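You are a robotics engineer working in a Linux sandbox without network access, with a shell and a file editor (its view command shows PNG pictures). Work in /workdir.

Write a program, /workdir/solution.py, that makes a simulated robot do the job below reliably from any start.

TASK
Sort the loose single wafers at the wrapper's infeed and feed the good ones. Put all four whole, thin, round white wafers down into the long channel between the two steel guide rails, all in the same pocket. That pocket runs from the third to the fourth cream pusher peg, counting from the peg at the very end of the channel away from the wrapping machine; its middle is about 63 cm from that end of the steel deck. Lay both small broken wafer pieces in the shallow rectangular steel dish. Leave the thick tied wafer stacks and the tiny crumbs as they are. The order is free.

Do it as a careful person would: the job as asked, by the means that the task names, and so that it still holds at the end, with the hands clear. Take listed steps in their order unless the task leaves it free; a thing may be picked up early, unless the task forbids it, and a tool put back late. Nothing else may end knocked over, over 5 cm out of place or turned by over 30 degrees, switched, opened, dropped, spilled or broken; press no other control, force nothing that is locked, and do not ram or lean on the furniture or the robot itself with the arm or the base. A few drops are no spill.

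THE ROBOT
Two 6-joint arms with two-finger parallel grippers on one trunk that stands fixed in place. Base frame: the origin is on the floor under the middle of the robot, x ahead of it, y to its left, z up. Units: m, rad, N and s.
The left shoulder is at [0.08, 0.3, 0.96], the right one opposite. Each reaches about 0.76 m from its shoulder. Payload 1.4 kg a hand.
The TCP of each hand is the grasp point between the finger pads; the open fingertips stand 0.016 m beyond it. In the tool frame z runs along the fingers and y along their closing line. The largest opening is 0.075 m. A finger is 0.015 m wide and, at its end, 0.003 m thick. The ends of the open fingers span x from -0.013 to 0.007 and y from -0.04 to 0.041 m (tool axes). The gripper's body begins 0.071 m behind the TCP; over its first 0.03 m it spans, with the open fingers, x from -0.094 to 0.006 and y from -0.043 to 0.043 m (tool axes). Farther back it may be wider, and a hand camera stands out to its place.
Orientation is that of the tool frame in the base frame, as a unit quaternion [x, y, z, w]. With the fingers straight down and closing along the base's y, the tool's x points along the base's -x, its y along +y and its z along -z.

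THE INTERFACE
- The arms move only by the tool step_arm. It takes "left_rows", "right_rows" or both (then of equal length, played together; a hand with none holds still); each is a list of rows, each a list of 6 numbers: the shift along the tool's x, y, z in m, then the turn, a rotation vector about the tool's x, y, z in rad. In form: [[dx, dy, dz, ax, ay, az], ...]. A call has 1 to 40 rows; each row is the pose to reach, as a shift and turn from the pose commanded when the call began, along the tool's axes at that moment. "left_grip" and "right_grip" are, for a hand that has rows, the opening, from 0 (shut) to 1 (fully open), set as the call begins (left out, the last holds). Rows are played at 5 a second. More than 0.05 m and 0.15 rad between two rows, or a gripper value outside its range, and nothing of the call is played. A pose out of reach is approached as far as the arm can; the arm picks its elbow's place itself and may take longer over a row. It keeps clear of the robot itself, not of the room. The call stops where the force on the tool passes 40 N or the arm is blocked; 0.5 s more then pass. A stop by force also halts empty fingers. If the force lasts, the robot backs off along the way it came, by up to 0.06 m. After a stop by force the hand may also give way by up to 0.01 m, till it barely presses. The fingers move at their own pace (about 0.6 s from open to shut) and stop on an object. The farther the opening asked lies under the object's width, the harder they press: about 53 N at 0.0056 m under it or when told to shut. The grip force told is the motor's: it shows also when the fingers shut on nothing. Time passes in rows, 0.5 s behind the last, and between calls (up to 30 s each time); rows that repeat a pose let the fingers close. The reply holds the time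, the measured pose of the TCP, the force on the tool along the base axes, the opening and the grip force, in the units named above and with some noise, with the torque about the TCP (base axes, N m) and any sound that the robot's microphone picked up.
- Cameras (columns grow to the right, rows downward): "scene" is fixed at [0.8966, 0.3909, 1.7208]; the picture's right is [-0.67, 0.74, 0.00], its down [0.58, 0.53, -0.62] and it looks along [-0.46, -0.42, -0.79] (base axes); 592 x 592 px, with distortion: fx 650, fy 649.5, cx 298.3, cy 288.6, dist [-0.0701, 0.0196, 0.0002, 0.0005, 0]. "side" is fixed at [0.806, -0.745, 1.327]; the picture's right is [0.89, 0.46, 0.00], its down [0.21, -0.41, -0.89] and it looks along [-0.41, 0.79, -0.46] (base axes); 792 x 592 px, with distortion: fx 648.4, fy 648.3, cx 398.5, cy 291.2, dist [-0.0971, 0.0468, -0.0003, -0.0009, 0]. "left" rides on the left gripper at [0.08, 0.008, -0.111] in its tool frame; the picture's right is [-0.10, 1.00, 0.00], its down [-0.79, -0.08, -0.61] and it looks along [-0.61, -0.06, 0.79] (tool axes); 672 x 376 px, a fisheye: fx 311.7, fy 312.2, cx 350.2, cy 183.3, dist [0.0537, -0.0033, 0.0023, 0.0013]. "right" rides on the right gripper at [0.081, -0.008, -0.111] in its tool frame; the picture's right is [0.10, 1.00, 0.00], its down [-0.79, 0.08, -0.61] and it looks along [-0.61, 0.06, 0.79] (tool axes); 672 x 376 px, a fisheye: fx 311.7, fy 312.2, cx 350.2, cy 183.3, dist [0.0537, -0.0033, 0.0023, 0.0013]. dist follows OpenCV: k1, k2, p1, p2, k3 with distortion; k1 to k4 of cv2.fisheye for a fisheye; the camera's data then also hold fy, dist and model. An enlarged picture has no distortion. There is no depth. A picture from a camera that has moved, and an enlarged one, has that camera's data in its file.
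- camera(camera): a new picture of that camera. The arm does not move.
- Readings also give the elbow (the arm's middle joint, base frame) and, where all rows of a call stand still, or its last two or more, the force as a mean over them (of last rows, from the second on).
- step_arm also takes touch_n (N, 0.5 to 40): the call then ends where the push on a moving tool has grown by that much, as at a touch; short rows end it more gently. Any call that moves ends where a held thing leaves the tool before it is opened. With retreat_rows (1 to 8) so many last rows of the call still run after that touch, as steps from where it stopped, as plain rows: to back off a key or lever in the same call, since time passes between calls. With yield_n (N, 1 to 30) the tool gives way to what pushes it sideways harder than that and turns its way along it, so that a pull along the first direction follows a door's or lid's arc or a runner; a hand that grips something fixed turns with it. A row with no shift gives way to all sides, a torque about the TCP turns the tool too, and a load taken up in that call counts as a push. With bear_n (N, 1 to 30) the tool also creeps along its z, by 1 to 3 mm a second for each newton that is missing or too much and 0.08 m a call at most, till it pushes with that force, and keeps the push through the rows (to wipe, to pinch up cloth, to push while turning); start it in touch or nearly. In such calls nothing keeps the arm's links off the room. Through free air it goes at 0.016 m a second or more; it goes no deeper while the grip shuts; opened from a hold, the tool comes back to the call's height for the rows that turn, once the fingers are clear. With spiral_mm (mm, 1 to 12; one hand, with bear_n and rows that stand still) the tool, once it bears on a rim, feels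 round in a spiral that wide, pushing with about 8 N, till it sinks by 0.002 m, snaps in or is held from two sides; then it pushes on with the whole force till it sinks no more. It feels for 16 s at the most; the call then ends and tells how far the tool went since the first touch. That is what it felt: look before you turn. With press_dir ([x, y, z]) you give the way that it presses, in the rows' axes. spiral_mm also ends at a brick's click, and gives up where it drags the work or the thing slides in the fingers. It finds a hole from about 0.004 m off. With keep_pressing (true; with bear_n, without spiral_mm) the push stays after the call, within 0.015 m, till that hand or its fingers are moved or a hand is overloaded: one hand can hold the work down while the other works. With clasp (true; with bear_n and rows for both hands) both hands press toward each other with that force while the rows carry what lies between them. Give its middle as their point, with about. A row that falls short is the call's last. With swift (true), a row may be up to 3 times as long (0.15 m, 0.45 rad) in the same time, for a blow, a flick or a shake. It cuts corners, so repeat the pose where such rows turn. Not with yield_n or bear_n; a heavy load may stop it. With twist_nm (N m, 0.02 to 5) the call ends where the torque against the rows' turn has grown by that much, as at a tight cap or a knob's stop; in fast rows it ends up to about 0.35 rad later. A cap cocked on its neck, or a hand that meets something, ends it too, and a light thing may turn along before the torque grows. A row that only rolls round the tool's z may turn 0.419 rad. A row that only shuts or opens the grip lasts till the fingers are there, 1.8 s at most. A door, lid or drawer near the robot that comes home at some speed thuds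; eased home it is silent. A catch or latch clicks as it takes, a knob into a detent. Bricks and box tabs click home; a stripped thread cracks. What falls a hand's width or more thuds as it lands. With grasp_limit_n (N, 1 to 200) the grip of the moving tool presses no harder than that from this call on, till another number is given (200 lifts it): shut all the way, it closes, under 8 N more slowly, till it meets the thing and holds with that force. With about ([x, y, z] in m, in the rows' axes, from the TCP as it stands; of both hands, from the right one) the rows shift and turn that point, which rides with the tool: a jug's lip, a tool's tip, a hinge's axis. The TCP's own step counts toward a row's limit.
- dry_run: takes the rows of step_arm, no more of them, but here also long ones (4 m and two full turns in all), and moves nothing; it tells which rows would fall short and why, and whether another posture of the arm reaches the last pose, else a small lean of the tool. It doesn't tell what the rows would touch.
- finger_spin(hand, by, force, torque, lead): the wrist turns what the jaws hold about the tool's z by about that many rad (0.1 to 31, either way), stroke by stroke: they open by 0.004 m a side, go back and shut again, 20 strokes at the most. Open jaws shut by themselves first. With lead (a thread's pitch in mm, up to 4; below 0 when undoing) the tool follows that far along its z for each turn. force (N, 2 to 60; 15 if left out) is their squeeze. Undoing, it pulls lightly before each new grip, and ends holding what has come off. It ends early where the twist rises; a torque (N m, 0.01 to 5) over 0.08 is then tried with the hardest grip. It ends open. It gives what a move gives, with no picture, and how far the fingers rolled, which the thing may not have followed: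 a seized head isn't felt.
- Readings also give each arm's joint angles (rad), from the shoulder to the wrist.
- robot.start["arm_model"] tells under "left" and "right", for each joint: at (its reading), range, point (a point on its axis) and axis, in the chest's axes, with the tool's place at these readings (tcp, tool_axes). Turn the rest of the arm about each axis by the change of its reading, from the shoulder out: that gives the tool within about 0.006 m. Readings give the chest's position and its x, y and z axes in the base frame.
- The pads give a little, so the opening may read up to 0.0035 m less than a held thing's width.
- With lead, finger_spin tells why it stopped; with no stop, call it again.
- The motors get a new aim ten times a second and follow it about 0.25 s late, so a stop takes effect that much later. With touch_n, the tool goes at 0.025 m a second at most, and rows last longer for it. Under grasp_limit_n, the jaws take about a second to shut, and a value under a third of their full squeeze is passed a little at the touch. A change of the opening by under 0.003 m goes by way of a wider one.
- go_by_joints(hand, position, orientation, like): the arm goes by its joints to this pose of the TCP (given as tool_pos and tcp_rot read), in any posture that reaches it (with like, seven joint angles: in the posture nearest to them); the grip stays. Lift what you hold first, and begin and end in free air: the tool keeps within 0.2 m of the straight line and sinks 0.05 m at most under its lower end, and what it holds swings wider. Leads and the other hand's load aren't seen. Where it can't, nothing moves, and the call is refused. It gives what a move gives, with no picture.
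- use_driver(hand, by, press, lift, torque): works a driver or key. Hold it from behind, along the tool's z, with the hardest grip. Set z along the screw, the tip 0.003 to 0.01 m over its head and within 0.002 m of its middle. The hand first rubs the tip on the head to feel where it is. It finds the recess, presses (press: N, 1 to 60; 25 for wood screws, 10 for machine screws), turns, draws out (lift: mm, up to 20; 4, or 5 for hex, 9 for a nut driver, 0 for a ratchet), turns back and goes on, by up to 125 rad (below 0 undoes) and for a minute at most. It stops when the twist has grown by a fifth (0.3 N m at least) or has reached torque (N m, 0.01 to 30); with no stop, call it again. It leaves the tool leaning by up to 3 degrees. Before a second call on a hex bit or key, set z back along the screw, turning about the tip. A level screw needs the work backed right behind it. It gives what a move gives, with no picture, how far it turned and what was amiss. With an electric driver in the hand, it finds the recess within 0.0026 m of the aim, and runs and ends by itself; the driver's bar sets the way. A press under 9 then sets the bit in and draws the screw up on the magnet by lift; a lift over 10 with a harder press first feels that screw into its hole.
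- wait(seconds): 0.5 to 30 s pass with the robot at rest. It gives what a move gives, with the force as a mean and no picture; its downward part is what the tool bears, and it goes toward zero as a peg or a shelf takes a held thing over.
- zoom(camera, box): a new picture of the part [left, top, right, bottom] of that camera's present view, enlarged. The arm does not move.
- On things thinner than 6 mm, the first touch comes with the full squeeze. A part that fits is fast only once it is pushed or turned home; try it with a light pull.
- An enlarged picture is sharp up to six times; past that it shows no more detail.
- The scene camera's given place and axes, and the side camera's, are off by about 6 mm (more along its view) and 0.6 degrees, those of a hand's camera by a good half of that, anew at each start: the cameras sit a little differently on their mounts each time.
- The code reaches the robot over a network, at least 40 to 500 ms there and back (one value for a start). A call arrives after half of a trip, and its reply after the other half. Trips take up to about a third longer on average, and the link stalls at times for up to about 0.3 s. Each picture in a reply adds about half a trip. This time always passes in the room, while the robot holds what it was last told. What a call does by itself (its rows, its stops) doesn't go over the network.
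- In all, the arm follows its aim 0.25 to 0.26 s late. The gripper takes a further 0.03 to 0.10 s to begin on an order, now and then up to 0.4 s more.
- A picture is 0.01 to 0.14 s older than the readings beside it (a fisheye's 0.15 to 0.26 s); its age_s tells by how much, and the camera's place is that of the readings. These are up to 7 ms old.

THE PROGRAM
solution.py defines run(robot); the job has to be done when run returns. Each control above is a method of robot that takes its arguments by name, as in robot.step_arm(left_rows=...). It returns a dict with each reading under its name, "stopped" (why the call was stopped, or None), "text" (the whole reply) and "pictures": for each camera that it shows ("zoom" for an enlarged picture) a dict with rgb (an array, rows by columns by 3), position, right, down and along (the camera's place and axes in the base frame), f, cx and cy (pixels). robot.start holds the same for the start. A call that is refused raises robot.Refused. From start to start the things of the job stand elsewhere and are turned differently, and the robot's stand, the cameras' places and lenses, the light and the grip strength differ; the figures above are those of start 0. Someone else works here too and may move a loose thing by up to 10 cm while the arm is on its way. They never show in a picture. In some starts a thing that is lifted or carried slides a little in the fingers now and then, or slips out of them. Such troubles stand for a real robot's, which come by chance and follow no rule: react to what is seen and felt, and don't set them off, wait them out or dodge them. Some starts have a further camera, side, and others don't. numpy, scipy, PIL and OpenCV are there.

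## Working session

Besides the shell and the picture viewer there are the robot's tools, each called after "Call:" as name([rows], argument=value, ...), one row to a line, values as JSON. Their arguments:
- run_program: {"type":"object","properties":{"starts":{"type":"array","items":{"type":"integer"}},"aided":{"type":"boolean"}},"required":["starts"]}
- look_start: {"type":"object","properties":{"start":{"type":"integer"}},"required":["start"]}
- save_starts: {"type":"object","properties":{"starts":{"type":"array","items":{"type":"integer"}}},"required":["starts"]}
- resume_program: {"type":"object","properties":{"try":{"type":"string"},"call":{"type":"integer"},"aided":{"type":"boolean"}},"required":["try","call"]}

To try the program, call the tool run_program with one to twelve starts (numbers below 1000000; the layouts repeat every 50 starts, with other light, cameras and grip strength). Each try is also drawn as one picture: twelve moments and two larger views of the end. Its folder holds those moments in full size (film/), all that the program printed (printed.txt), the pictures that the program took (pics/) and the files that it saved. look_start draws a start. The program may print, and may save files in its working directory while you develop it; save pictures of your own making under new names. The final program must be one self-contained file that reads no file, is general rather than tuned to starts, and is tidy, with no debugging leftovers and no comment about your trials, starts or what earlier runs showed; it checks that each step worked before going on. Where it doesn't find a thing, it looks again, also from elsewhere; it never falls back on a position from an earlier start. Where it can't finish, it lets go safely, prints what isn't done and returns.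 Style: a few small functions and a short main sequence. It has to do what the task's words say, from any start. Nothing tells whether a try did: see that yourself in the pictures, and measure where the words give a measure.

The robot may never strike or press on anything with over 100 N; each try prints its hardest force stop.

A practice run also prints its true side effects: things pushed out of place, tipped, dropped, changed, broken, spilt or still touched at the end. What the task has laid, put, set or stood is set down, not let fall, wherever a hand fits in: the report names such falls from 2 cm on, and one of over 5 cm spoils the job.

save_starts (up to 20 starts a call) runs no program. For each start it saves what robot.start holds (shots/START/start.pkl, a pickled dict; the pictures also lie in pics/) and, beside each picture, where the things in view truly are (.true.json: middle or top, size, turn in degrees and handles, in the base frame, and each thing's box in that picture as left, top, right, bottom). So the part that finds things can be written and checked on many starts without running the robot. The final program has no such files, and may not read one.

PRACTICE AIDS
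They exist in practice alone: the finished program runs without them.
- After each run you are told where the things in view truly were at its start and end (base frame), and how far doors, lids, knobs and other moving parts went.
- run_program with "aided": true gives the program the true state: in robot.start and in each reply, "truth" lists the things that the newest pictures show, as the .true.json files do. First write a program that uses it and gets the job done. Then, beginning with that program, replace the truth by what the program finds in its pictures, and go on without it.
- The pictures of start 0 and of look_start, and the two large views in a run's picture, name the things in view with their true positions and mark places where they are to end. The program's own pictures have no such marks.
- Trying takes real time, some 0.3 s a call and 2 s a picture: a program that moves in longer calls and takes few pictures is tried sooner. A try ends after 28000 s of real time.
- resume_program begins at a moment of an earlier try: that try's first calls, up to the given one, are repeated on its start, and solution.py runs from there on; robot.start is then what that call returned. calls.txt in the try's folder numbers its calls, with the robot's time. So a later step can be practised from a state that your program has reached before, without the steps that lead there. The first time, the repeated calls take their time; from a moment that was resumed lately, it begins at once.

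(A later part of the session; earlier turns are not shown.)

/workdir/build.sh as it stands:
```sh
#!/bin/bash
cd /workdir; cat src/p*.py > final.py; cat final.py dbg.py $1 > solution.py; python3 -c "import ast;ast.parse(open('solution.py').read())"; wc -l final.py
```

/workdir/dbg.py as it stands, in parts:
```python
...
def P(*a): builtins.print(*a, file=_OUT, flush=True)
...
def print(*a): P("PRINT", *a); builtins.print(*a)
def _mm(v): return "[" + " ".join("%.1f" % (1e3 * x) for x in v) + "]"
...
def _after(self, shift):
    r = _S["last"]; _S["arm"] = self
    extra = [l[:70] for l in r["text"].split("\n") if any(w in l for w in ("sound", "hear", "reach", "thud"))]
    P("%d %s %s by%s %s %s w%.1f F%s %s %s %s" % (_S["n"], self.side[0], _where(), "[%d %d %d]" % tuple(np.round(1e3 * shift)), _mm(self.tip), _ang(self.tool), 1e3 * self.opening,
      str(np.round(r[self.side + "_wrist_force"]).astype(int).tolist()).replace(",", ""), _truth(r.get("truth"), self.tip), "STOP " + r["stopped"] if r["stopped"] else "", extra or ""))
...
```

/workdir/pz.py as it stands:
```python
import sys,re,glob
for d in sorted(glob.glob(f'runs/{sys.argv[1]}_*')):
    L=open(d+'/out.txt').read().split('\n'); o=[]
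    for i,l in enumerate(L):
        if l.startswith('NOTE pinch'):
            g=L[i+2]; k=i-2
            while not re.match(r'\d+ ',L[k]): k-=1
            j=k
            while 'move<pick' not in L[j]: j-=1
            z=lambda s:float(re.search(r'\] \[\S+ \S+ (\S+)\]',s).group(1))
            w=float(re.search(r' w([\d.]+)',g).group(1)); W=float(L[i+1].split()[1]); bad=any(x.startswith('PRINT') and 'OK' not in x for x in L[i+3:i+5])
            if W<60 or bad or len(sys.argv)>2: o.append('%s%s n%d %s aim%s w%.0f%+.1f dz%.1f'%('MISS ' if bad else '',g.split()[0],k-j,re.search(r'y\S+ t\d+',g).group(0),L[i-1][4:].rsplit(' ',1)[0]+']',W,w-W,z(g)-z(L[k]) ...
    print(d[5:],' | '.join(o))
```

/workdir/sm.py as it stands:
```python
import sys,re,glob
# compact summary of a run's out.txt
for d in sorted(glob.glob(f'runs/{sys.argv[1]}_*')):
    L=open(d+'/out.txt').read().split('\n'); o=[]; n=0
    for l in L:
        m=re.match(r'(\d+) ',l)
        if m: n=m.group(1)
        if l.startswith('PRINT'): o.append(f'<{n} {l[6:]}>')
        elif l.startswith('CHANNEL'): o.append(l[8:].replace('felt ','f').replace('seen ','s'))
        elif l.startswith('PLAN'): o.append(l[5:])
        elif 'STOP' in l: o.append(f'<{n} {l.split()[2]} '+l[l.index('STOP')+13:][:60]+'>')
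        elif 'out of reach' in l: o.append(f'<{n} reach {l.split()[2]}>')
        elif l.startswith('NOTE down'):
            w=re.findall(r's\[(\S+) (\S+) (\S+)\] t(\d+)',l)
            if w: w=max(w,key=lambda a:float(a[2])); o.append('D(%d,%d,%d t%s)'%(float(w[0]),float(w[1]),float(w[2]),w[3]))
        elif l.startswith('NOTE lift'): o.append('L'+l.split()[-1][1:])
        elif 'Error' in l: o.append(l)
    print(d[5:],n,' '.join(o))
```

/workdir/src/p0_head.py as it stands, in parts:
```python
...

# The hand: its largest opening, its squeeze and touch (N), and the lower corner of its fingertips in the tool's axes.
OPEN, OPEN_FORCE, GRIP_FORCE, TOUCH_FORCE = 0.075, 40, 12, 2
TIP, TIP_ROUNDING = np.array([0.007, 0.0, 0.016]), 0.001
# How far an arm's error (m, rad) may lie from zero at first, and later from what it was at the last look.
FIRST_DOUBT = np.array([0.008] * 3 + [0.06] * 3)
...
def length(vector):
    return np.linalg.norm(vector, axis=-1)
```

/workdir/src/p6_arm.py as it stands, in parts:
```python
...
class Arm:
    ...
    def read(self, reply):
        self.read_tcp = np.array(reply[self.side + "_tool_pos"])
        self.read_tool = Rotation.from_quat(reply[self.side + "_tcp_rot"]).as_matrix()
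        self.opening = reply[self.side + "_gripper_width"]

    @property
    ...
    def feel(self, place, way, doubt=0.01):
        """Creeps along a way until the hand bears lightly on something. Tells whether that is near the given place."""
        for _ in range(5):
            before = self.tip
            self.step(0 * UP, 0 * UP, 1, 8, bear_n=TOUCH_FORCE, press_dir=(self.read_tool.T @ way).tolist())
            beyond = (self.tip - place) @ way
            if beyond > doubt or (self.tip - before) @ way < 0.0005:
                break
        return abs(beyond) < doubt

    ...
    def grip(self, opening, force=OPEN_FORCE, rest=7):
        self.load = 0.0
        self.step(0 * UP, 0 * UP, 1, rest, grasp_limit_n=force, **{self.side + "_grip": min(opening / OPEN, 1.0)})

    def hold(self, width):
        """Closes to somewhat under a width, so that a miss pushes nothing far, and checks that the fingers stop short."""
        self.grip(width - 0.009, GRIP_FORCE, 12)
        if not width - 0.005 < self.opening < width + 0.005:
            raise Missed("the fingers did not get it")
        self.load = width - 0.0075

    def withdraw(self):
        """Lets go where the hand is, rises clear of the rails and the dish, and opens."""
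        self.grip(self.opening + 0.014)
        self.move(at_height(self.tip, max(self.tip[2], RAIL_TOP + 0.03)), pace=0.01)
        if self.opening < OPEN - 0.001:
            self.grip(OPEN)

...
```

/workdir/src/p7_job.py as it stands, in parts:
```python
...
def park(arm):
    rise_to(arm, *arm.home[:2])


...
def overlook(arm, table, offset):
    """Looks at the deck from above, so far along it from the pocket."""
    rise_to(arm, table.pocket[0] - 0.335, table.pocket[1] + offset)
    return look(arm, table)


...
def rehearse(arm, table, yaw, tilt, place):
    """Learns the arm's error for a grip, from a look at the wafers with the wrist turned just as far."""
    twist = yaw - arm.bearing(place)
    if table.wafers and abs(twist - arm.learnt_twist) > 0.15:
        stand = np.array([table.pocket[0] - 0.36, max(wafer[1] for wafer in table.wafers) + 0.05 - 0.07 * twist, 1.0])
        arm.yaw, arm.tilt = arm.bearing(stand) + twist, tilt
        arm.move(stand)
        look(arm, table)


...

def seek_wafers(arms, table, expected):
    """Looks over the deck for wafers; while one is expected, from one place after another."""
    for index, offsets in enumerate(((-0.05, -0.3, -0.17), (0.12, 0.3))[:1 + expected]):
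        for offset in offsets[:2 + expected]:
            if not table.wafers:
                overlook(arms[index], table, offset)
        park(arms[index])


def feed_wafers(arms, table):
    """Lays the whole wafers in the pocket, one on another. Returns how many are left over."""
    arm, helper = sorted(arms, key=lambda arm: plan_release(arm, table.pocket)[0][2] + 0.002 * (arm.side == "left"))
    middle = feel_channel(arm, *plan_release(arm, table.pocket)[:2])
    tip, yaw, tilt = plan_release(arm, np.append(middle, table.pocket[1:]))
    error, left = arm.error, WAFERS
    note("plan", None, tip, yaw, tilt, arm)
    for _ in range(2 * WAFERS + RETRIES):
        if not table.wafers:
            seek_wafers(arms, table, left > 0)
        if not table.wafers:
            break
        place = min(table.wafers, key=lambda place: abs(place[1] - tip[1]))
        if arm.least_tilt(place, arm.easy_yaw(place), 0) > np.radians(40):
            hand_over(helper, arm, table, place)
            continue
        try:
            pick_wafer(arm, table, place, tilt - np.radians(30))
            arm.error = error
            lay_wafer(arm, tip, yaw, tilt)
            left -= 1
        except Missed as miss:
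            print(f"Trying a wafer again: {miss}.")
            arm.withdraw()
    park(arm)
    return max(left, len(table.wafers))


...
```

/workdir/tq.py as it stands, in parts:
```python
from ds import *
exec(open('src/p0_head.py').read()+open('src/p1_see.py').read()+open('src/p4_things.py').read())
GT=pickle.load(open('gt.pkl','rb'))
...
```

```bash
cd /workdir && cat > tfe.py <<'EOF'
import sys,re,glob,collections,numpy as np
# progress of each feel call, by caller
out=collections.defaultdict(list)
for d in sorted(glob.glob(f'runs/{sys.argv[1]}_*')):
    prev={}; seq=None
    for l in open(d+'/out.txt'):
        m=re.match(r'(\d+) ([lr]) (\S+) by\[.*?\] \[(\S+) (\S+) (\S+)\]',l)
        if not m: continue
        p=np.array(m.groups()[3:],float); s=m.group(2)
        if m.group(3).startswith('feel<'):
            if seq is None: seq=[]; out[m.group(3)].append(seq)
            seq.append(p-prev[s])
        else: seq=None
        prev[s]=p
for k,v in out.items():
    print(k); a=0 if 'channel' in k else 2
    print('  '+' | '.join(' '.join('%.1f'%x[a] for x in s) for s in v[:60]))
EOF
python3 tfe.py 029; grep -E '^(1[2-8]) ' runs/029_start2/out.txt | cut -c1-220;  grep -E '^(30[2-8]) ' runs/029_start10/out.txt | cut -c1-220; grep -E 'set_down|NOTE set' -A1 runs/029_start9/out.txt | cut -c1-150 | head -24
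```

```text
feel<pick
  -16.9 -0.1 | -16.8 -0.1 | -12.8 -0.1 | -11.4 -0.2 | -10.4 -0.1 | -10.2 -0.1 | -12.5 -0.1 | -12.7 0.0 | -16.2 0.1 | -13.1 0.0 | -14.0 -0.1 | -12.6 0.0 | -18.0 -0.4 | -13.3 -0.2 | -13.7 -0.1 | -10.8 -0.3 | -11.1 -0.4 | -10.0 -0.1 | -15.8 0.0 | -16.0 0.0 | -13.2 0.0 | -15.3 0.0 | -19.1 0.0 | -19.9 0.1 | -13.4 -0.1 | -15.7 0.0 | -22.1 0.0 | -14.4 -0.2 | -13.1 0.0 | -13.0 0.0 | -13.0 0.0 | -12.4 0.0 | -17.4 0.0 | -19.7 -0.1 | -12.2 -0.1 | -12.5 0.0 | -15.8 0.0 | -17.6 0.0 | -8.9 -0.2 | -10.8 -0.1 | -11.9 -0.1 | -16.4 0.0 | -9.5 0.0 | -13.9 0.0
feel<glide
  -2.4 0.0 | -2.7 0.0 | -2.5 -0.1 | -1.3 0.1 | -0.1 | -1.1 0.0 | -0.5 0.0 | -1.3 0.1 | -1.7 0.0 | -3.3 -0.1 | -2.1 0.0 | -0.2 | -1.2 0.0 | -2.0 0.0 | -3.2 -0.1 | -0.5 0.0 | -3.7 -0.1 | -0.8 0.1 | -0.9 0.0 | -1.9 0.0 | -0.5 | -2.2 -0.1 | -1.9 -0.1 | -0.6 0.0 | -2.2 -0.1 | -2.9 0.0 | -1.6 0.0 | -1.0 0.0 | -0.3 | -0.6 -0.2 | -1.5 0.0 | -0.9 0.0 | -1.0 0.0 | -2.5 0.0 | -0.3 | -0.5 0.0 | -2.0 -0.1 | -2.1 0.0 | -0.4 | -1.3 0.0 | -1.7 0.0 | -0.7 -0.2 | -0.4 | -0.2 | -3.8 0.0 | -2.1 -0.1 | -0.9 0.0 | -0.1 | -2.4 0.0 | -0.8 0.0 | -2.9 0.0 | -1.5 0.0 | -0.8 0.0 | -3.2 0.0 | -0.4 | -0.3 | -2.5 0.1 | -4.0 -0.1 | -0.2 | -2.1 0.0
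feel<set_down
  -19.3 -0.1 | -17.6 -0.7 -0.2 | -10.2 0.0 | -10.6 0.0 | -12.8 -0.4 | -12.6 -0.3 | -9.3 -0.1 | -7.2 -0.3 | -13.0 -0.1 | -13.9 0.0 | -17.5 0.0 | -16.3 -0.2 | -18.4 0.0 | -18.6 -0.1 | -13.4 0.0 | -15.9 0.0 | -15.9 0.0 | -14.3 -0.1
feel<feel_channel
  24.2 4.7 0.0 | 19.3 0.1 | 18.7 0.1 | 25.3 0.3 | 24.7 7.2 -0.1 | 25.0 4.9 0.1 | 22.2 0.3 | 25.2 2.1 0.3
feel<lay_wafer
  -2.2 0.1 | -2.2 0.0 | -2.3 -1.8 -1.1 -0.2 | -2.5 -1.0 -0.7 -0.5 | -2.1 -0.2 | -2.9 -0.7 -0.8 -0.5 -0.6 | -2.5 0.1 | -3.4 -0.1 | -1.3 -0.8 -1.0 -0.2 | -1.2 -0.5 -0.3 | -9.9 -1.6 0.3 | -6.0 -0.8 -0.3 | -6.9 -1.2 0.0 | -2.7 -2.9 -2.1 -0.3 | -3.5 -5.4 -0.7 -0.1 | -1.4 -0.3 | -0.6 -0.5 -0.2 | -1.2 -0.2 | -2.0 -0.3 | -0.7 -0.3 | -0.1
12 l move<hover by[93 -121 -130] [419.3 67.9 932.5] y-15 t25 r-0.2 w74.9 F[-3 2 -2]   
14 l move<rehearse by[-120 -182 67] [326.7 -67.5 984.7] y4 t20 r-1.1 w74.9 F[-4 6 -4]   ['left hand out of reach, approached as far as the arm can: row 5 (row 5']
15 l move<rehearse by[-28 -47 15] [325.5 -67.9 985.0] y4 t20 r-1.2 w74.9 F[-2 5 -2]   ['left hand out of reach, approached as far as the arm can: row 1 (row 1']
16 l move<rehearse by[-27 -47 15] [325.1 -70.0 984.1] y5 t20 r-1.6 w74.9 F[1 0 1]   ['left hand out of reach, approached as far as the arm can: row 1 (row 1']
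17 l move<rehearse by[-26 -45 16] [323.3 -71.1 983.9] y5 t20 r-1.4 w74.9 F[-2 5 -2]   ['left hand out of reach, approached as far as the arm can: row 1 (row 1']
302 l move<withdraw by[0 0 21] [520.2 31.7 954.7] y-14 t25 r-0.1 w72.8 F[-5 3 -2] s[1.8 5.3 -3.7] t5  
303 l grip<withdraw by[0 0 0] [520.2 31.6 954.7] y-14 t25 r-0.1 w72.8 F[-6 4 -2] s[1.8 5.4 -3.7] t5  
304 r move<rise_to by[30 274 3] [417.4 -41.0 1066.8] y1 t29 r0.6 w72.6 F[-6 -6 -7] s[-4.4 -1.0 0.2] t5  ['right hand out of reach, approached as far as the arm can: row 7 (row ']
305 r move<rise_to by[9 15 -7] [417.4 -40.9 1066.9] y1 t29 r0.6 w72.6 F[-5 -4 -4] s[-4.4 -1.1 0.1] t5  ['right hand out of reach, approached as far as the arm can: row 1 (row ']
306 r move<rise_to by[9 15 -7] [417.4 -40.9 1066.9] y1 t29 r0.6 w72.6 F[-4 -4 -4] s[-4.4 -1.1 0.1] t5  ['right hand out of reach, approached as far as the arm can: row 1 (row ']
307 r move<rise_to by[9 15 -7] [417.4 -41.0 1066.9] y1 t29 r0.6 w72.6 F[-4 -4 -4] s[-4.4 -1.0 0.1] t5  ['right hand out of reach, approached as far as the arm can: row 1 (row ']
308 LOOK r overlook<seek_wafers err[4.7 1.2 4.5] [ 1.7 -1.4 -5.2] mount[-1.2 -4.5 0.3] seen [558.7 26.7] (2.0s)
36 l move<set_down by[-1 0 29] [536.4 122.4 911.5] y-46 t22 r-0.9 w31.1 F[-3 -1 -4] b[-5.4 -5.4 -0.5] t1  
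37 l move<set_down by[3 0 14] [539.7 120.9 925.9] y-46 t23 r-0.1 w31.1 F[0 0 -2] b[-5.7 -5.9 0.1] t2  
38 l move<set_down by[-4 210 -1] [535.6 329.5 925.2] y1 t21 r-0.6 w31.1 F[4 0 -1] b[1.4 -0.5 1.8] t3  
39 l move<set_down by[0 1 -28] [537.6 330.3 904.5] y2 t22 r-0.4 w31.1 F[2 1 0] b[1.4 -0.3 2.5] t3  
40 l move<set_down by[-2 0 -8] [536.5 331.9 900.2] y2 t21 r0.2 w31.1 F[-1 0 0] b[1.5 0.1 2.8] t2  
41 l feel<set_down by[0 0 0] [535.8 331.5 884.3] y2 t21 r0.2 w31.1 F[3 1 5] b[2.2 0.5 2.7] t2  
42 l feel<set_down by[0 0 0] [535.9 331.6 884.3] y2 t22 r0.4 w31.1 F[3 -1 4] b[2.1 0.4 2.7] t2  
NOTE set b[2.1 0.4 2.7] t2 tip [535.9 331.6 884.3] w31.1
43 l grip<withdraw by[0 0 0] [537.5 330.6 884.7] y2 t22 r-0.1 w45.1 F[2 0 4] b[1.5 5.4 1.3] t0  
--
75 l move<set_down by[-1 0 31] [560.6 51.8 915.6] y7 t33 r-0.2 w31.9 F[4 -3 0] b[-18.6 -0.8 1.4] t1  
76 l move<set_down by[1 217 9] [558.9 268.8 923.3] y-1 t32 r0.0 w31.9 F[4 0 0] b[-15.9 5.2 5.7] t1  
77 l move<set_down by[2 0 -26] [564.7 267.8 908.7] y-2 t34 r-0.0 w31.9 F[0 0 0] b[-15.7 6.2 5.3] t2  
78 l move<set_down by[-3 1 -12] [562.5 267.9 901.2] y-2 t33 r-0.1 w31.9 F[-1 0 2] b[-15.5 6.1 5.8] t1  
79 l move<set_down by[-1 1 -4] [560.3 268.3 894.8] y-2 t32 r0.0 w31.9 F[-3 0 0] b[-15.3 5.7 6.2] t1  
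80 l feel<set_down by[0 0 0] [561.7 267.9 880.5] y-2 t33 r0.0 w31.9 F[1 0 4] b[-15.7 6.1 5.5] t1  
81 l feel<set_down by[0 0 0] [562.0 267.8 880.4] y-2 t33 r-0.1 w31.9 F[1 -1 5] b[-16.0 6.2 5.6] t1  
NOTE set b[-16.0 6.2 5.6] t1 tip [562.0 267.8 880.4] w31.9
82 l grip<withdraw by[0 0 0] [562.8 269.1 880.7] y-2 t33 r0.0 w45.7 F[1 0 4] b[-15.8 0.9 5.3] t0  
```

```bash
cd /workdir && grep -E '^(35[3-9]|36[0-3]) ' runs/029_start9/out.txt | cut -c1-250; grep -E '^(1[3-9]|2[0-3]) |^AIM|WIDTH' runs/029_start8/out.txt | head -14 | cut -c1-200;  grep -E '^(1[3-9]|2[0-3]) |^AIM|WIDTH' runs/029_start3/out.txt | head -14 | cut -c1-200; python3 pz.py 029 all | cut -c1-400
```

```text
353 r grip<hold by[0 0 0] [574.3 -111.7 885.3] y10 t29 r-0.1 w72.1 F[4 2 5] s[5.7 -1.3 -2.3] t1  
354 r move<pick by[0 0 20] [572.3 -112.5 894.8] y10 t27 r-0.2 w72.1 F[-7 -2 -1] s[5.7 -0.5 -2.8] t2  
355 r move<pick by[2 1 11] [574.8 -111.0 904.7] y10 t28 r-0.0 w72.1 F[1 0 2] s[5.2 -1.0 -3.7] t1  
356 r move<lay_wafer by[0 3 -1] [579.2 -108.0 906.6] y0 t28 r0.6 w72.1 F[-4 -2 0] s[2.8 -6.0 -4.6] t1  
357 r move<lay_wafer by[-9 2 45] [578.9 -105.9 944.2] y-0 t56 r-0.6 w72.1 F[5 2 0] s[4.1 -5.1 -8.2] t27  
358 r move<lay_wafer by[-1 -1 11] [577.6 -106.9 955.8] y-0 t58 r-0.0 w72.1 F[4 2 0] s[4.4 -5.1 -7.8] t29  
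359 r move<lay_wafer by[163 0 -1] [740.7 -103.6 970.1] y0 t64 r0.5 w72.1 F[-11 -3 -2] s[3.3 -0.4 -13.1] t33  
360 r move<lay_wafer by[1 -3 -15] [741.9 -103.4 969.2] y-0 t64 r0.4 w66.5 F[5 2 2]  STOP stopped in row 1 (right hand): the held thing left the tool; the commanded pose is now the measured one 
361 r move<lay_wafer by[0 -3 -14] [740.9 -104.9 964.2] y0 t63 r0.2 w65.5 F[-9 -3 -1]   
362 r grip<withdraw by[0 0 0] [740.8 -104.7 966.4] y-0 t63 r0.2 w74.9 F[1 0 0]   
363 r move<withdraw by[0 0 0] [740.1 -105.4 960.0] y-0 t62 r-0.1 w74.9 F[-11 -3 -1]   
14 l move<pick by[43 -9 -2] [469.4 152.5 931.1] y-9 t19 r0.5 w74.9 F[-3 0 -1] b[-9.4 5.5 -49.1] t0  
15 l grip<pick by[0 0 0] [470.7 151.8 931.0] y-9 t19 r0.4 w51.5 F[-1 1 0] b[-10.7 6.2 -49.0] t0  
16 l move<pick by[-3 3 -35] [468.0 154.8 898.6] y-10 t18 r0.1 w51.5 F[-1 -1 2] b[-8.0 3.2 -16.6] t0  
17 l feel<pick by[0 0 0] [468.4 154.9 881.2] y-10 t18 r0.1 w51.5 F[2 0 5] b[-8.4 3.1 0.8] t0  
18 l feel<pick by[0 0 0] [468.3 154.9 881.2] y-10 t18 r-0.1 w51.5 F[2 0 5] b[-8.3 3.1 0.8] t0  
AIM [-1.1 1.8 0.0]
WIDTH 31.3
20 l grip<hold by[0 0 0] [470.3 154.5 881.3] y-10 t19 r-0.1 w30.1 F[0 -1 4] b[-11.3 2.5 0.7] t0  
21 l move<pick by[0 0 20] [467.6 154.7 889.7] y-10 t17 r-0.1 w23.2 F[3 0 1] b[-27.6 10.3 -7.7] t0 STOP stopped in row 4 (left hand): the held thing left the tool; the commanded pose is now the measure
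22 l grip<withdraw by[0 0 0] [467.0 154.9 888.1] y-10 t17 r-0.1 w37.2 F[2 -2 1] b[-27.0 10.1 -6.1] t0  
23 l move<withdraw by[0 0 67] [465.7 155.6 948.8] y-10 t17 r-0.0 w37.2 F[0 0 -2]   
AIM [0.8 0.1 0.0]
WIDTH 31.5
AIM [-1.1 -0.0 0.0]
14 l move<rehearse by[-128 -71 70] [295.5 76.9 998.0] y-89 t18 r0.1 w75.2 F[0 0 -2]   
16 l move<pick by[162 56 -64] [452.4 130.0 934.8] y-68 t18 r0.4 w75.2 F[-5 1 -1] b[8.6 11.0 -52.8] t0  
17 l grip<pick by[0 0 0] [453.7 128.5 934.7] y-68 t19 r0.1 w51.6 F[-1 0 0] b[7.3 12.5 -52.7] t0  
18 l move<pick by[2 4 -39] [453.3 130.9 897.4] y-67 t18 r0.2 w51.6 F[-1 -1 1] b[7.7 10.1 -15.4] t0  
19 l feel<pick by[0 0 0] [454.1 130.6 878.3] y-67 t19 r0.4 w51.3 F[3 -2 5] b[6.9 10.4 3.7] t0  
20 l feel<pick by[0 0 0] [454.1 130.7 878.3] y-67 t19 r0.4 w51.4 F[2 -1 4] b[6.9 10.3 3.7] t0  
AIM [-0.4 1.1 0.0]
WIDTH 31.4
22 l grip<hold by[0 0 0] [456.6 130.2 878.0] y-67 t19 r0.8 w23.3 F[2 0 5] b[2.4 19.8 4.0] t0  
23 l grip<withdraw by[0 0 0] [453.4 129.2 878.3] y-67 t19 r0.1 w37.3 F[0 0 4] b[5.6 20.8 3.7] t0  
AIM [-0.8 0.0 0.0]
WIDTH 33.1
AIM [0.9 -2.1 0.0]
WIDTH 32.3
029_start0 31 n9 y12 t23 aim[-0.8 0.0] w32-0.8 dz-0.2 | 57 n2 y31 t39 aim[-1.4 0.7] w34-2.9 dz-0.1 | 102 n11 y10 t32 aim[-0.8 -0.6] w74-1.7 dz-0.1 | 151 n20 y15 t31 aim[-1.4 -0.2] w74-1.0 dz-0.2
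029_start1 48 n27 y-12 t18 aim[0.0 -0.9] w31+0.2 dz-0.3 | 125 n50 y12 t18 aim[-0.4 0.5] w33-1.0 dz-0.2 | 167 n12 y12 t26 aim[-0.5 -0.3] w74-1.8 dz0.2 | 210 n16 y17 t26 aim[-1.4 0.3] w74-1.5 dz0.0 | 261 n23 y6 t25 aim[-0.6 0.3] w74-1.7 dz0.0 | 307 n30 y-2 t25 aim[-0.5 -0.7] w74-1.9 dz-0.1 | 352 n18 y13 t26 aim[-0.5 0.6] w74-1.8 dz-0.1 | 383 n14 y13 t26 aim[0.5 0.8] w74-1.2 dz0.1
029_start10 36 n13 y-41 t18 aim[-1.0 -0.8] w32-1.4 dz-0.1 | 67 n8 y-65 t23 aim[-0.7 -2.0] w32-0.4 dz-0.2 | 108 n12 y-14 t34 aim[-0.4 -0.4] w74-1.5 dz-0.1 | 154 n19 y-18 t36 aim[0.3 0.8] w74-1.2 dz0.1 | 209 n27 y10 t29 aim[-1.0 -0.3] w74-1.7 dz0.1 | 256 n18 y4 t32 aim[-0.5 0.2] w74-1.4 dz0.3
029_start2 50 n24 y40 t18 aim[0.0 -0.2] w32-1.2 dz-0.1 | 83 n8 y5 t22 aim[-0.4 -2.3] w33-0.6 dz0.0 | 127 n15 y9 t25 aim[1.1 -0.7] w74-1.9 dz0.0 | 171 n16 y14 t26 aim[0.5 0.4] w74-1.6 dz0.1
029_start3 MISS 22 n2 y-67 t19 aim[-0.4 1.1] w31-8.1 dz-0.3 | 43 n6 y-67 t18 aim[-0.8 0.0] w33-1.0 dz-0.6 | 69 n2 y-72 t18 aim[0.9 -2.1] w32-0.6 dz-0.6 | 142 n40 y17 t25 aim[0.4 0.3] w74-1.5 dz-0.1
029_start7 32 n11 y43 t18 aim[-1.1 -1.6] w32-1.1 dz-0.3 | 96 n37 y39 t18 aim[0.1 1.4] w32-0.9 dz-0.6 | 142 n14 y17 t26 aim[0.3 -0.5] w74-1.8 dz-0.5 | 182 n15 y12 t26 aim[0.8 -0.1] w74-1.4 dz-0.1 | 219 n12 y7 t25 aim[-0.0 -0.5] w74-1.5 dz-0.1 | 261 n15 y-1 t25 aim[-0.7 0.7] w74-0.9 dz-0.1
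029_start8 MISS 20 n2 y-10 t19 aim[-1.1 1.8] w31-1.2 dz0.1 | 64 n26 y-38 t18 aim[0.8 0.1] w32-0.4 dz-0.1 | 99 n9 y-70 t18 aim[-1.1 -0.0] w32+0.4 dz-0.2 | 141 n13 y19 t25 aim[-0.9 0.2] w74-1.3 dz-0.1
029_start9 34 n12 y-46 t21 aim[-0.2 -0.0] w32-0.6 dz-0.7 | 73 n12 y6 t33 aim[0.5 -0.1] w32-0.6 dz-0.6 | 128 n19 y15 t29 aim[-1.1 0.2] w74-1.1 dz0.0 | 177 n16 y10 t29 aim[-0.6 0.3] w74-2.0 dz0.0 | 218 n13 y6 t28 aim[0.9 0.5] w74-1.8 dz0.0 | 267 n20 y11 t29 aim[-1.1 -0.7] w74-1.4 dz-0.3 | 311 n12 y-1 t28 aim[1.3 -1.0] w74-1.1 dz-0.1 | 353 n13 y10 t29 aim[-0.8 -1.2] w74-1.9 dz-0.1
```

```bash
cd /workdir && python3 - <<'EOF'
p='src/p6_arm.py'; s=open(p).read()
s=s.replace('''        self.opening = reply[self.side + "_gripper_width"]
''','''        self.opening, self.stopped = reply[self.side + "_gripper_width"], reply.get("stopped")
''')
s=s.replace('''            if beyond > doubt or (self.tip - before) @ way < 0.0005:
''','''            if beyond > doubt or ((self.tip - before) @ way < 0.012 and not self.stopped):
''')
s=s.replace('''        self.grip(width - 0.009, GRIP_FORCE, 12)
''','''        self.grip(width - 0.009, WAFER_FORCE if width > 0.06 else PIECE_FORCE, 12)
''')
s=s.replace('''        self.grip(self.opening + 0.014)
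''','''        held = self.opening
        self.grip(held + 0.014)
        if self.opening < min(held + 0.005, OPEN - 0.0007):   # the jaws can stick on so short a way
            self.grip(held - 0.009)
            self.grip(held + 0.014)
''')
open(p,'w').write(s)
p='src/p0_head.py'; s=open(p).read()
s=s.replace('''# The hand: its largest opening, its squeeze and touch (N), and the lower corner of its fingertips in the tool's axes.
OPEN, OPEN_FORCE, GRIP_FORCE, TOUCH_FORCE = 0.075, 40, 12, 2
TIP, TIP_ROUNDING = np.array([0.007, 0.0, 0.016]), 0.001
''','''# The hand: its largest opening, the lower corner of its fingertips in the tool's axes, and its forces (N).
OPEN, TIP, TIP_ROUNDING = 0.075, np.array([0.007, 0.0, 0.016]), 0.001
OPEN_FORCE, WAFER_FORCE, PIECE_FORCE, TOUCH_FORCE = 40, 22, 12, 2
''')
open(p,'w').write(s)
p='src/p7_job.py'; s=open(p).read()
s=s.replace('''        stand = np.array([table.pocket[0] - 0.36, max(wafer[1] for wafer in table.wafers) + 0.05 - 0.07 * twist, 1.0])
''','''        beside = max(wafer[1] for wafer in table.wafers) + 0.05 - 0.07 * twist
        stand = np.array([table.pocket[0] - 0.36, max(beside, -0.04), 1.0])
''')
old=s[s.index('def seek_wafers'):s.index('def feed_wafers')]
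new='''def seek_wafers(arms, table, expected):
    """Looks over the deck for wafers; while one is expected, from one place after another."""
    for arm in arms:
        for y in (0.05, 0.3, 0.17)[:2 + expected]:
            if not table.wafers and (expected or arm is arms[0] or arm.side == "right"):
                overlook(arm, table, y * np.sign(arm.shoulder[1]) - table.pocket[1])
        park(arm)


'''
s=s.replace(old,new)
s=s.replace("seek_wafers(arms, table, left > 0)","seek_wafers((arm, helper), table, left > 0)")
open(p,'w').write(s)
p='dbg.py'; s=open(p).read()
s=s.replace('''    P("%d %s %s by%s''','''    for t in r.get("truth") or []:
        if t["name"] == "steel wafer dish":
            c = np.array(t["centre"])
            if length(c - _S.setdefault("dish", c)) > 0.0015: extra.append("DISH" + _mm(c - _S["dish"])); _S["dish"] = c
    P("%d %s %s by%s''')
open(p,'w').write(s)
p='sm.py'; s=open(p).read()
s=s.replace("        elif 'out of reach' in l: o.append(f'<{n} reach {l.split()[2]}>')","        elif 'DISH' in l: o.append(f'<{n} {l.split()[2]} '+l[l.index('DISH'):-2]+'>')\n        elif 'out of reach' in l and 'grip<' not in l: o.append(f'<{n} reach {l.split()[2]}>')")
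s=s.replace("o.append(f'<{n} {l[6:]}>')","o.append(f'<{n} '+l[6:].replace('Trying a ','').replace(' again','')+'>')")
open(p,'w').write(s)
EOF
./build.sh
```

```text
813 final.py
```

Call:
run_program(starts=[1,3,9,10], aided=true)

```text
start 1: the program ran to its end; ended at 434 s after 277 calls; force stops 0; side effects: none; picture: runs/030_start1/film.png
truly, at the start (base frame, m): broken wafer middle [0.453, 0.044, 0.882], turned 90.0 degrees; wafer dish top [0.44, 0.307, 0.883], turned 80.0 degrees; broken wafer middle [0.473, 0.106, 0.882], turned 29.0 degrees; single sago wafer middle [0.474, -0.028, 0.882], turned 168.0 degrees; tail feed pocket top [0.65, -0.073, 0.88], turned 90.0 degrees; single sago wafer middle [0.455, -0.13, 0.882], turned 90.0 degrees; single sago wafer middle [0.455, -0.22, 0.882], turned 90.0 degrees; single sago wafer middle [0.45, -0.323, 0.882], turned -134.0 degrees; steel wafer dish middle [0.44, 0.307, 0.892], turned 80.0 degrees; medium tied wafer stack middle [0.45, 0.6, 0.917], turned 90.0 degrees; fanned tied wafer stack middle [0.65, 0.304, 0.916], turned 90.0 degrees; chain pusher middle [0.65, 0.25, 0.882], slid to -0.0 (shut -0.104, open 0.004); chain carrier middle [0.646, -0.277, 0.794], slid to 0.0 (shut -0.363, open 1.749); chain pusher middle [0.65, -0.395, 0.882], slid to -0.0 (shut -0.104, open 0.004); chain carrier middle [0.646, 0.25, 0.794], slid to 0.0 (shut -0.89, open 1.223); chain pusher middle [0.65, -0.277, 0.782], slid to -0.0 (shut -0.004, open 0.104)
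truly, at the end (base frame, m): broken wafer middle [0.432, 0.28, 0.886], turned 79.0 degrees; wafer dish top [0.442, 0.303, 0.883], turned 80.0 degrees; broken wafer middle [0.45, 0.346, 0.886], turned 44.0 degrees; single sago wafer middle [0.646, -0.084, 0.887], turned 153.0 degrees; tail feed pocket top [0.65, -0.073, 0.88], turned 90.0 degrees; single sago wafer middle [0.653, -0.083, 0.882], turned 80.0 degrees; single sago wafer middle [0.647, -0.083, 0.891], turned 84.0 degrees; single sago wafer middle [0.646, -0.086, 0.896], turned -134.0 degrees; steel wafer dish middle [0.442, 0.303, 0.892], turned 80.0 degrees; medium tied wafer stack middle [0.45, 0.6, 0.917], turned 90.0 degrees; fanned tied wafer stack middle [0.65, 0.304, 0.916], turned 90.0 degrees; chain pusher middle [0.65, -0.395, 0.882], slid to -0.0 (shut -0.104, open 0.004); chain pusher middle [0.65, 0.25, 0.882], slid to -0.0 (shut -0.104, open 0.004); chain pusher middle [0.65, -0.18, 0.882], slid to -0.0 (shut -0.104, open 0.004); chain pusher middle [0.65, 0.465, 0.882], slid to -0.0 (shut -0.104, open 0.004); chain carrier middle [0.646, -0.277, 0.794], slid to 0.0 (shut -0.363, open 1.749)
truly, parts that move: chain pusher slides from -104 (shut) to 4 (open) mm: -0 at the start, -0 to -0 on the way, -0 at the end; chain carrier slides from -363 (shut) to 1749 (open) mm: 0 at the start, 0 to 0 on the way, 0 at the end; chain carrier slides from -890 (shut) to 1223 (open) mm: 0 at the start, 0 to 0 on the way, 0 at the end; chain pusher slides from -4 (shut) to 104 (open) mm: -0 at the start, -0 to -0 on the way, -0 at the end; chain carrier slides from -1008 (shut) to 1104 (open) mm: 0 at the start, 0 to 0 on the way, 0 at the end; chain carrier slides from -793 (shut) to 1320 (open) mm: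 0 at the start, 0 to 0 on the way, 0 at the end; chain carrier slides from -460 (shut) to 1653 (open) mm: 0 at the start, 0 to 0 on the way, 0 at the end; chain carrier slides from -244 (shut) to 1868 (open) mm: 0 at the start, 0 to 0 on the way, 0 at the end
left over 0 0

start 3: the program ran to its end; ended at 494 s after 267 calls; force stops 0; side effects: none; picture: runs/030_start3/film.png
truly, at the start (base frame, m): broken wafer middle [0.445, 0.062, 0.882], turned -41.0 degrees; wafer dish top [0.455, 0.294, 0.883], turned 90.0 degrees; broken wafer middle [0.461, 0.141, 0.882], turned -35.0 degrees; single sago wafer middle [0.455, -0.026, 0.882], turned 90.0 degrees; tail feed pocket top [0.65, -0.073, 0.88], turned 90.0 degrees; single sago wafer middle [0.455, -0.116, 0.882], turned 90.0 degrees; single sago wafer middle [0.455, -0.206, 0.882], turned 90.0 degrees; single sago wafer middle [0.446, -0.322, 0.882], turned -35.0 degrees; steel wafer dish middle [0.455, 0.294, 0.892], turned 90.0 degrees; medium tied wafer stack middle [0.45, 0.6, 0.917], turned 90.0 degrees; fanned tied wafer stack middle [0.65, 0.304, 0.916], turned 90.0 degrees; chain pusher middle [0.65, 0.25, 0.882], slid to -0.0 (shut -0.104, open 0.004); chain carrier middle [0.646, -0.277, 0.794], slid to 0.0 (shut -0.363, open 1.749); chain pusher middle [0.65, -0.395, 0.882], slid to -0.0 (shut -0.104, open 0.004); chain pusher middle [0.65, -0.18, 0.882], slid to -0.0 (shut -0.104, open 0.004); chain carrier middle [0.646, -0.18, 0.794], slid to 0.0 (shut -0.46, open 1.653)
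truly, at the end (base frame, m): broken wafer middle [0.465, 0.276, 0.886], turned 26.0 degrees; wafer dish top [0.458, 0.304, 0.883], turned 90.0 degrees; broken wafer middle [0.462, 0.344, 0.886], turned 31.0 degrees; single sago wafer middle [0.651, -0.065, 0.887], turned 73.0 degrees; tail feed pocket top [0.65, -0.073, 0.88], turned 90.0 degrees; single sago wafer middle [0.653, -0.066, 0.882], turned 78.0 degrees; single sago wafer middle [0.653, -0.066, 0.891], turned 81.0 degrees; single sago wafer middle [0.646, -0.07, 0.896], turned -32.0 degrees; steel wafer dish middle [0.458, 0.304, 0.892], turned 90.0 degrees; medium tied wafer stack middle [0.45, 0.6, 0.917], turned 90.0 degrees; fanned tied wafer stack middle [0.65, 0.304, 0.916], turned 90.0 degrees; chain pusher middle [0.65, 0.25, 0.882], slid to -0.0 (shut -0.104, open 0.004); chain pusher middle [0.65, -0.395, 0.882], slid to -0.0 (shut -0.104, open 0.004); chain pusher middle [0.65, -0.18, 0.882], slid to -0.0 (shut -0.104, open 0.004); chain pusher middle [0.65, 0.465, 0.882], slid to -0.0 (shut -0.104, open 0.004); long tied wafer stack middle [0.65, 0.517, 0.916], turned 90.0 degrees
truly, parts that move: chain pusher slides from -104 (shut) to 4 (open) mm: -0 at the start, -0 to -0 on the way, -0 at the end; chain carrier slides from -363 (shut) to 1749 (open) mm: 0 at the start, 0 to 0 on the way, 0 at the end; chain carrier slides from -460 (shut) to 1653 (open) mm: 0 at the start, 0 to 0 on the way, 0 at the end; sliding guide rail slides from 0 (shut) to 30 (open) mm: 0 at the start, 0 to 0 on the way, 0 at the end; chain carrier slides from -578 (shut) to 1534 (open) mm: 0 at the start, 0 to 0 on the way, 0 at the end
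Trying a wafer again: it is no longer there.
left over 0 0

start 9: the program ran to its end; ended at 472 s after 310 calls; force stops 0; side effects: wafer dish was pushed out of place; picture: runs/030_start9/film.png
truly, at the start (base frame, m): broken wafer middle [0.545, 0.049, 0.882], turned 92.0 degrees; wafer dish top [0.555, 0.296, 0.883], turned 90.0 degrees; broken wafer middle [0.536, 0.115, 0.882], turned 172.0 degrees; single sago wafer middle [0.555, -0.024, 0.882], turned 90.0 degrees; tail feed pocket top [0.75, -0.073, 0.88], turned 90.0 degrees; single sago wafer middle [0.555, -0.114, 0.882], turned 90.0 degrees; single sago wafer middle [0.555, -0.204, 0.882], turned 90.0 degrees; single sago wafer middle [0.543, -0.319, 0.882], turned 36.0 degrees; steel wafer dish middle [0.555, 0.296, 0.892], turned 90.0 degrees; medium tied wafer stack middle [0.55, 0.6, 0.917], turned 90.0 degrees; fanned tied wafer stack middle [0.75, 0.304, 0.916], turned 90.0 degrees; chain carrier middle [0.746, -0.277, 0.794], slid to 0.0 (shut -0.363, open 1.749); chain pusher middle [0.75, 0.25, 0.882], slid to -0.0 (shut -0.104, open 0.004); chain pusher middle [0.75, -0.395, 0.882], slid to -0.0 (shut -0.104, open 0.004); chain carrier middle [0.746, 0.25, 0.794], slid to 0.0 (shut -0.89, open 1.223); wafer crumb middle [0.729, 0.15, 0.881], turned 115.0 degrees
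truly, at the end (base frame, m): broken wafer middle [0.561, 0.333, 0.891], turned 85.0 degrees; wafer dish top [0.56, 0.363, 0.883], turned 89.0 degrees; broken wafer middle [0.565, 0.332, 0.886], turned -140.0 degrees; single sago wafer middle [0.753, -0.111, 0.887], turned 79.0 degrees; tail feed pocket top [0.75, -0.073, 0.88], turned 90.0 degrees; single sago wafer middle [0.752, -0.11, 0.882], turned 82.0 degrees; single sago wafer middle [0.746, -0.111, 0.891], turned 84.0 degrees; single sago wafer middle [0.747, -0.113, 0.896], turned 38.0 degrees; steel wafer dish middle [0.56, 0.363, 0.892], turned 89.0 degrees; medium tied wafer stack middle [0.55, 0.6, 0.917], turned 90.0 degrees; fanned tied wafer stack middle [0.75, 0.304, 0.916], turned 90.0 degrees; chain pusher middle [0.75, -0.395, 0.882], slid to -0.0 (shut -0.104, open 0.004); chain pusher middle [0.75, 0.25, 0.882], slid to -0.0 (shut -0.104, open 0.004); chain pusher middle [0.75, -0.18, 0.882], slid to -0.0 (shut -0.104, open 0.004); wafer crumb middle [0.729, 0.15, 0.881], turned 115.0 degrees; chain pusher middle [0.75, 0.465, 0.882], slid to -0.0 (shut -0.104, open 0.004)
truly, parts that move: chain carrier slides from -363 (shut) to 1749 (open) mm: 0 at the start, 0 to 0 on the way, 0 at the end; chain pusher slides from -104 (shut) to 4 (open) mm: -0 at the start, -0 to -0 on the way, -0 at the end; chain carrier slides from -890 (shut) to 1223 (open) mm: 0 at the start, 0 to 0 on the way, 0 at the end; chain carrier slides from -793 (shut) to 1320 (open) mm: 0 at the start, 0 to 0 on the way, 0 at the end; chain carrier slides from -460 (shut) to 1653 (open) mm: 0 at the start, 0 to 0 on the way, 0 at the end; chain carrier slides from -675 (shut) to 1438 (open) mm: 0 at the start, 0 to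 0 on the way, 0 at the end; chain carrier slides from -578 (shut) to 1534 (open) mm: 0 at the start, 0 to 0 on the way, 0 at the end; sliding guide rail slides from 0 (shut) to 30 (open) mm: 0 at the start, 0 to 0 on the way, 0 at the end
left over 0 0

start 10: the program ran to its end; ended at 531 s after 308 calls; force stops 0; side effects: single sago wafer was let fall 2 cm into its place; single sago wafer was let fall 3 cm into its place; single sago wafer was let fall 2 cm into its place; picture: runs/030_start10/film.png
truly, at the start (base frame, m): broken wafer middle [0.548, 0.138, 0.882], turned 155.0 degrees; wafer dish top [0.545, 0.375, 0.883], turned 98.0 degrees; broken wafer middle [0.553, 0.215, 0.882], turned 0.0 degrees; single sago wafer middle [0.538, 0.06, 0.882], turned 90.0 degrees; tail feed pocket top [0.75, 0.027, 0.88], turned 90.0 degrees; single sago wafer middle [0.538, -0.03, 0.882], turned 90.0 degrees; single sago wafer middle [0.538, -0.12, 0.882], turned 90.0 degrees; single sago wafer middle [0.563, -0.23, 0.882], turned -67.0 degrees; steel wafer dish middle [0.545, 0.375, 0.892], turned 98.0 degrees; chain pusher middle [0.75, -0.295, 0.882], slid to -0.0 (shut -0.104, open 0.004); chain pusher middle [0.75, 0.35, 0.882], slid to -0.0 (shut -0.104, open 0.004); chain carrier middle [0.746, -0.295, 0.794], slid to 0.0 (shut -0.244, open 1.868); chain carrier middle [0.745, 0.253, 0.794], slid to 0.0 (shut -0.793, open 1.32); chain carrier middle [0.745, 0.35, 0.794], slid to 0.0 (shut -0.89, open 1.223); fanned tied wafer stack middle [0.75, 0.404, 0.916], turned 90.0 degrees; chain pusher middle [0.75, 0.253, 0.782], slid to -0.0 (shut -0.004, open 0.104)
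truly, at the end (base frame, m): broken wafer middle [0.555, 0.333, 0.886], turned -137.0 degrees; wafer dish top [0.545, 0.375, 0.883], turned 98.0 degrees; broken wafer middle [0.541, 0.412, 0.886], turned 48.0 degrees; single sago wafer middle [0.75, 0.055, 0.882], turned 90.0 degrees; tail feed pocket top [0.75, 0.027, 0.88], turned 90.0 degrees; single sago wafer middle [0.752, 0.056, 0.887], turned 99.0 degrees; single sago wafer middle [0.752, 0.056, 0.891], turned 102.0 degrees; single sago wafer middle [0.753, 0.056, 0.896], turned -45.0 degrees; steel wafer dish middle [0.545, 0.375, 0.892], turned 98.0 degrees; chain pusher middle [0.75, -0.295, 0.882], slid to -0.0 (shut -0.104, open 0.004); fanned tied wafer stack middle [0.75, 0.404, 0.916], turned 90.0 degrees; chain pusher middle [0.75, 0.35, 0.882], slid to -0.0 (shut -0.104, open 0.004); chain pusher middle [0.75, 0.135, 0.882], slid to -0.0 (shut -0.104, open 0.004); chain carrier middle [0.746, -0.295, 0.794], slid to 0.0 (shut -0.244, open 1.868)
truly, parts that move: chain pusher slides from -104 (shut) to 4 (open) mm: -0 at the start, -0 to -0 on the way, -0 at the end; chain carrier slides from -244 (shut) to 1868 (open) mm: 0 at the start, 0 to 0 on the way, 0 at the end; chain carrier slides from -793 (shut) to 1320 (open) mm: 0 at the start, 0 to 0 on the way, 0 at the end; chain carrier slides from -890 (shut) to 1223 (open) mm: 0 at the start, 0 to 0 on the way, 0 at the end; chain pusher slides from -4 (shut) to 104 (open) mm: -0 at the start, -0 to -0 on the way, -0 at the end; chain carrier slides from -675 (shut) to 1438 (open) mm: 0 at the start, 0 to 0 on the way, 0 at the end; chain carrier slides from -363 (shut) to 1749 (open) mm: 0 at the start, 0 to 0 on the way, 0 at the end;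 chain pusher slides from -95 (shut) to 13 (open) mm: -0 at the start, -0 to -0 on the way, -0 at the end
Trying a wafer again: it is no longer there.
Trying a wafer again: it is no longer there.
Trying a wafer again: it is no longer there.
Trying a wafer again: it is no longer there.
left over 0 0
```

```bash
cd /workdir && python3 sm.py 030
```

```text
030_start1 277 L30.9 <37 grip<withdraw DISH[1.0 -2.0 0.0]> L31.8 <94 grip<withdraw DISH[1.0 -2.0 0.0]> f648.1 s663.7 right [-8.9 -11.1 20.5] [ 0. 55.] L72.5 D(-5,-11,25 t31) L72.3 D(-3,-11,25 t30) L72.2 D(-4,-11,25 t24) L72.0 D(-6,-12,26 t21) <277 left over 0 0>
030_start10 308 L31.0 L31.1 f746.8 s760.0 left [-10.2 25.5 32.1] [-9. 64.] L71.9 D(0,29,37 t32) L72.6 D(-2,30,37 t31) L72.1 L72.6 D(-1,29,36 t31) L72.8 <249 wafer: it is no longer there.> L72.8 D(0,29,37 t32) <284 wafer: it is no longer there.> <288 wafer: it is no longer there.> <294 wafer: it is no longer there.> <308 left over 0 0>
030_start3 267 L30.7 <30 grip<withdraw DISH[1.0 5.0 0.0]> L32.1 <55 grip<withdraw DISH[2.0 5.0 0.0]> f653.0 s653.8 right [-4.0 -0.0 20.5] [ 0. 55.] <76 wafer: it is no longer there.> L72.4 D(-5,4,23 t30) L72.8 D(-4,4,23 t29) L72.4 D(-1,5,26 t25) L72.7 D(-4,3,29 t25) <267 left over 0 0>
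030_start9 310 L30.8 <37 move<set_down DISH[5.0 66.0 0.0]> L31.8 f748.2 s757.7 right [-8.8 -38.3 23.1] [ 0. 58.] L72.0 D(0,-38,27 t32) L72.4 D(-3,-39,25 t31) L72.3 D(-4,-39,28 t29) L72.5 D(-6,-40,27 t22) <310 left over 0 0>
```

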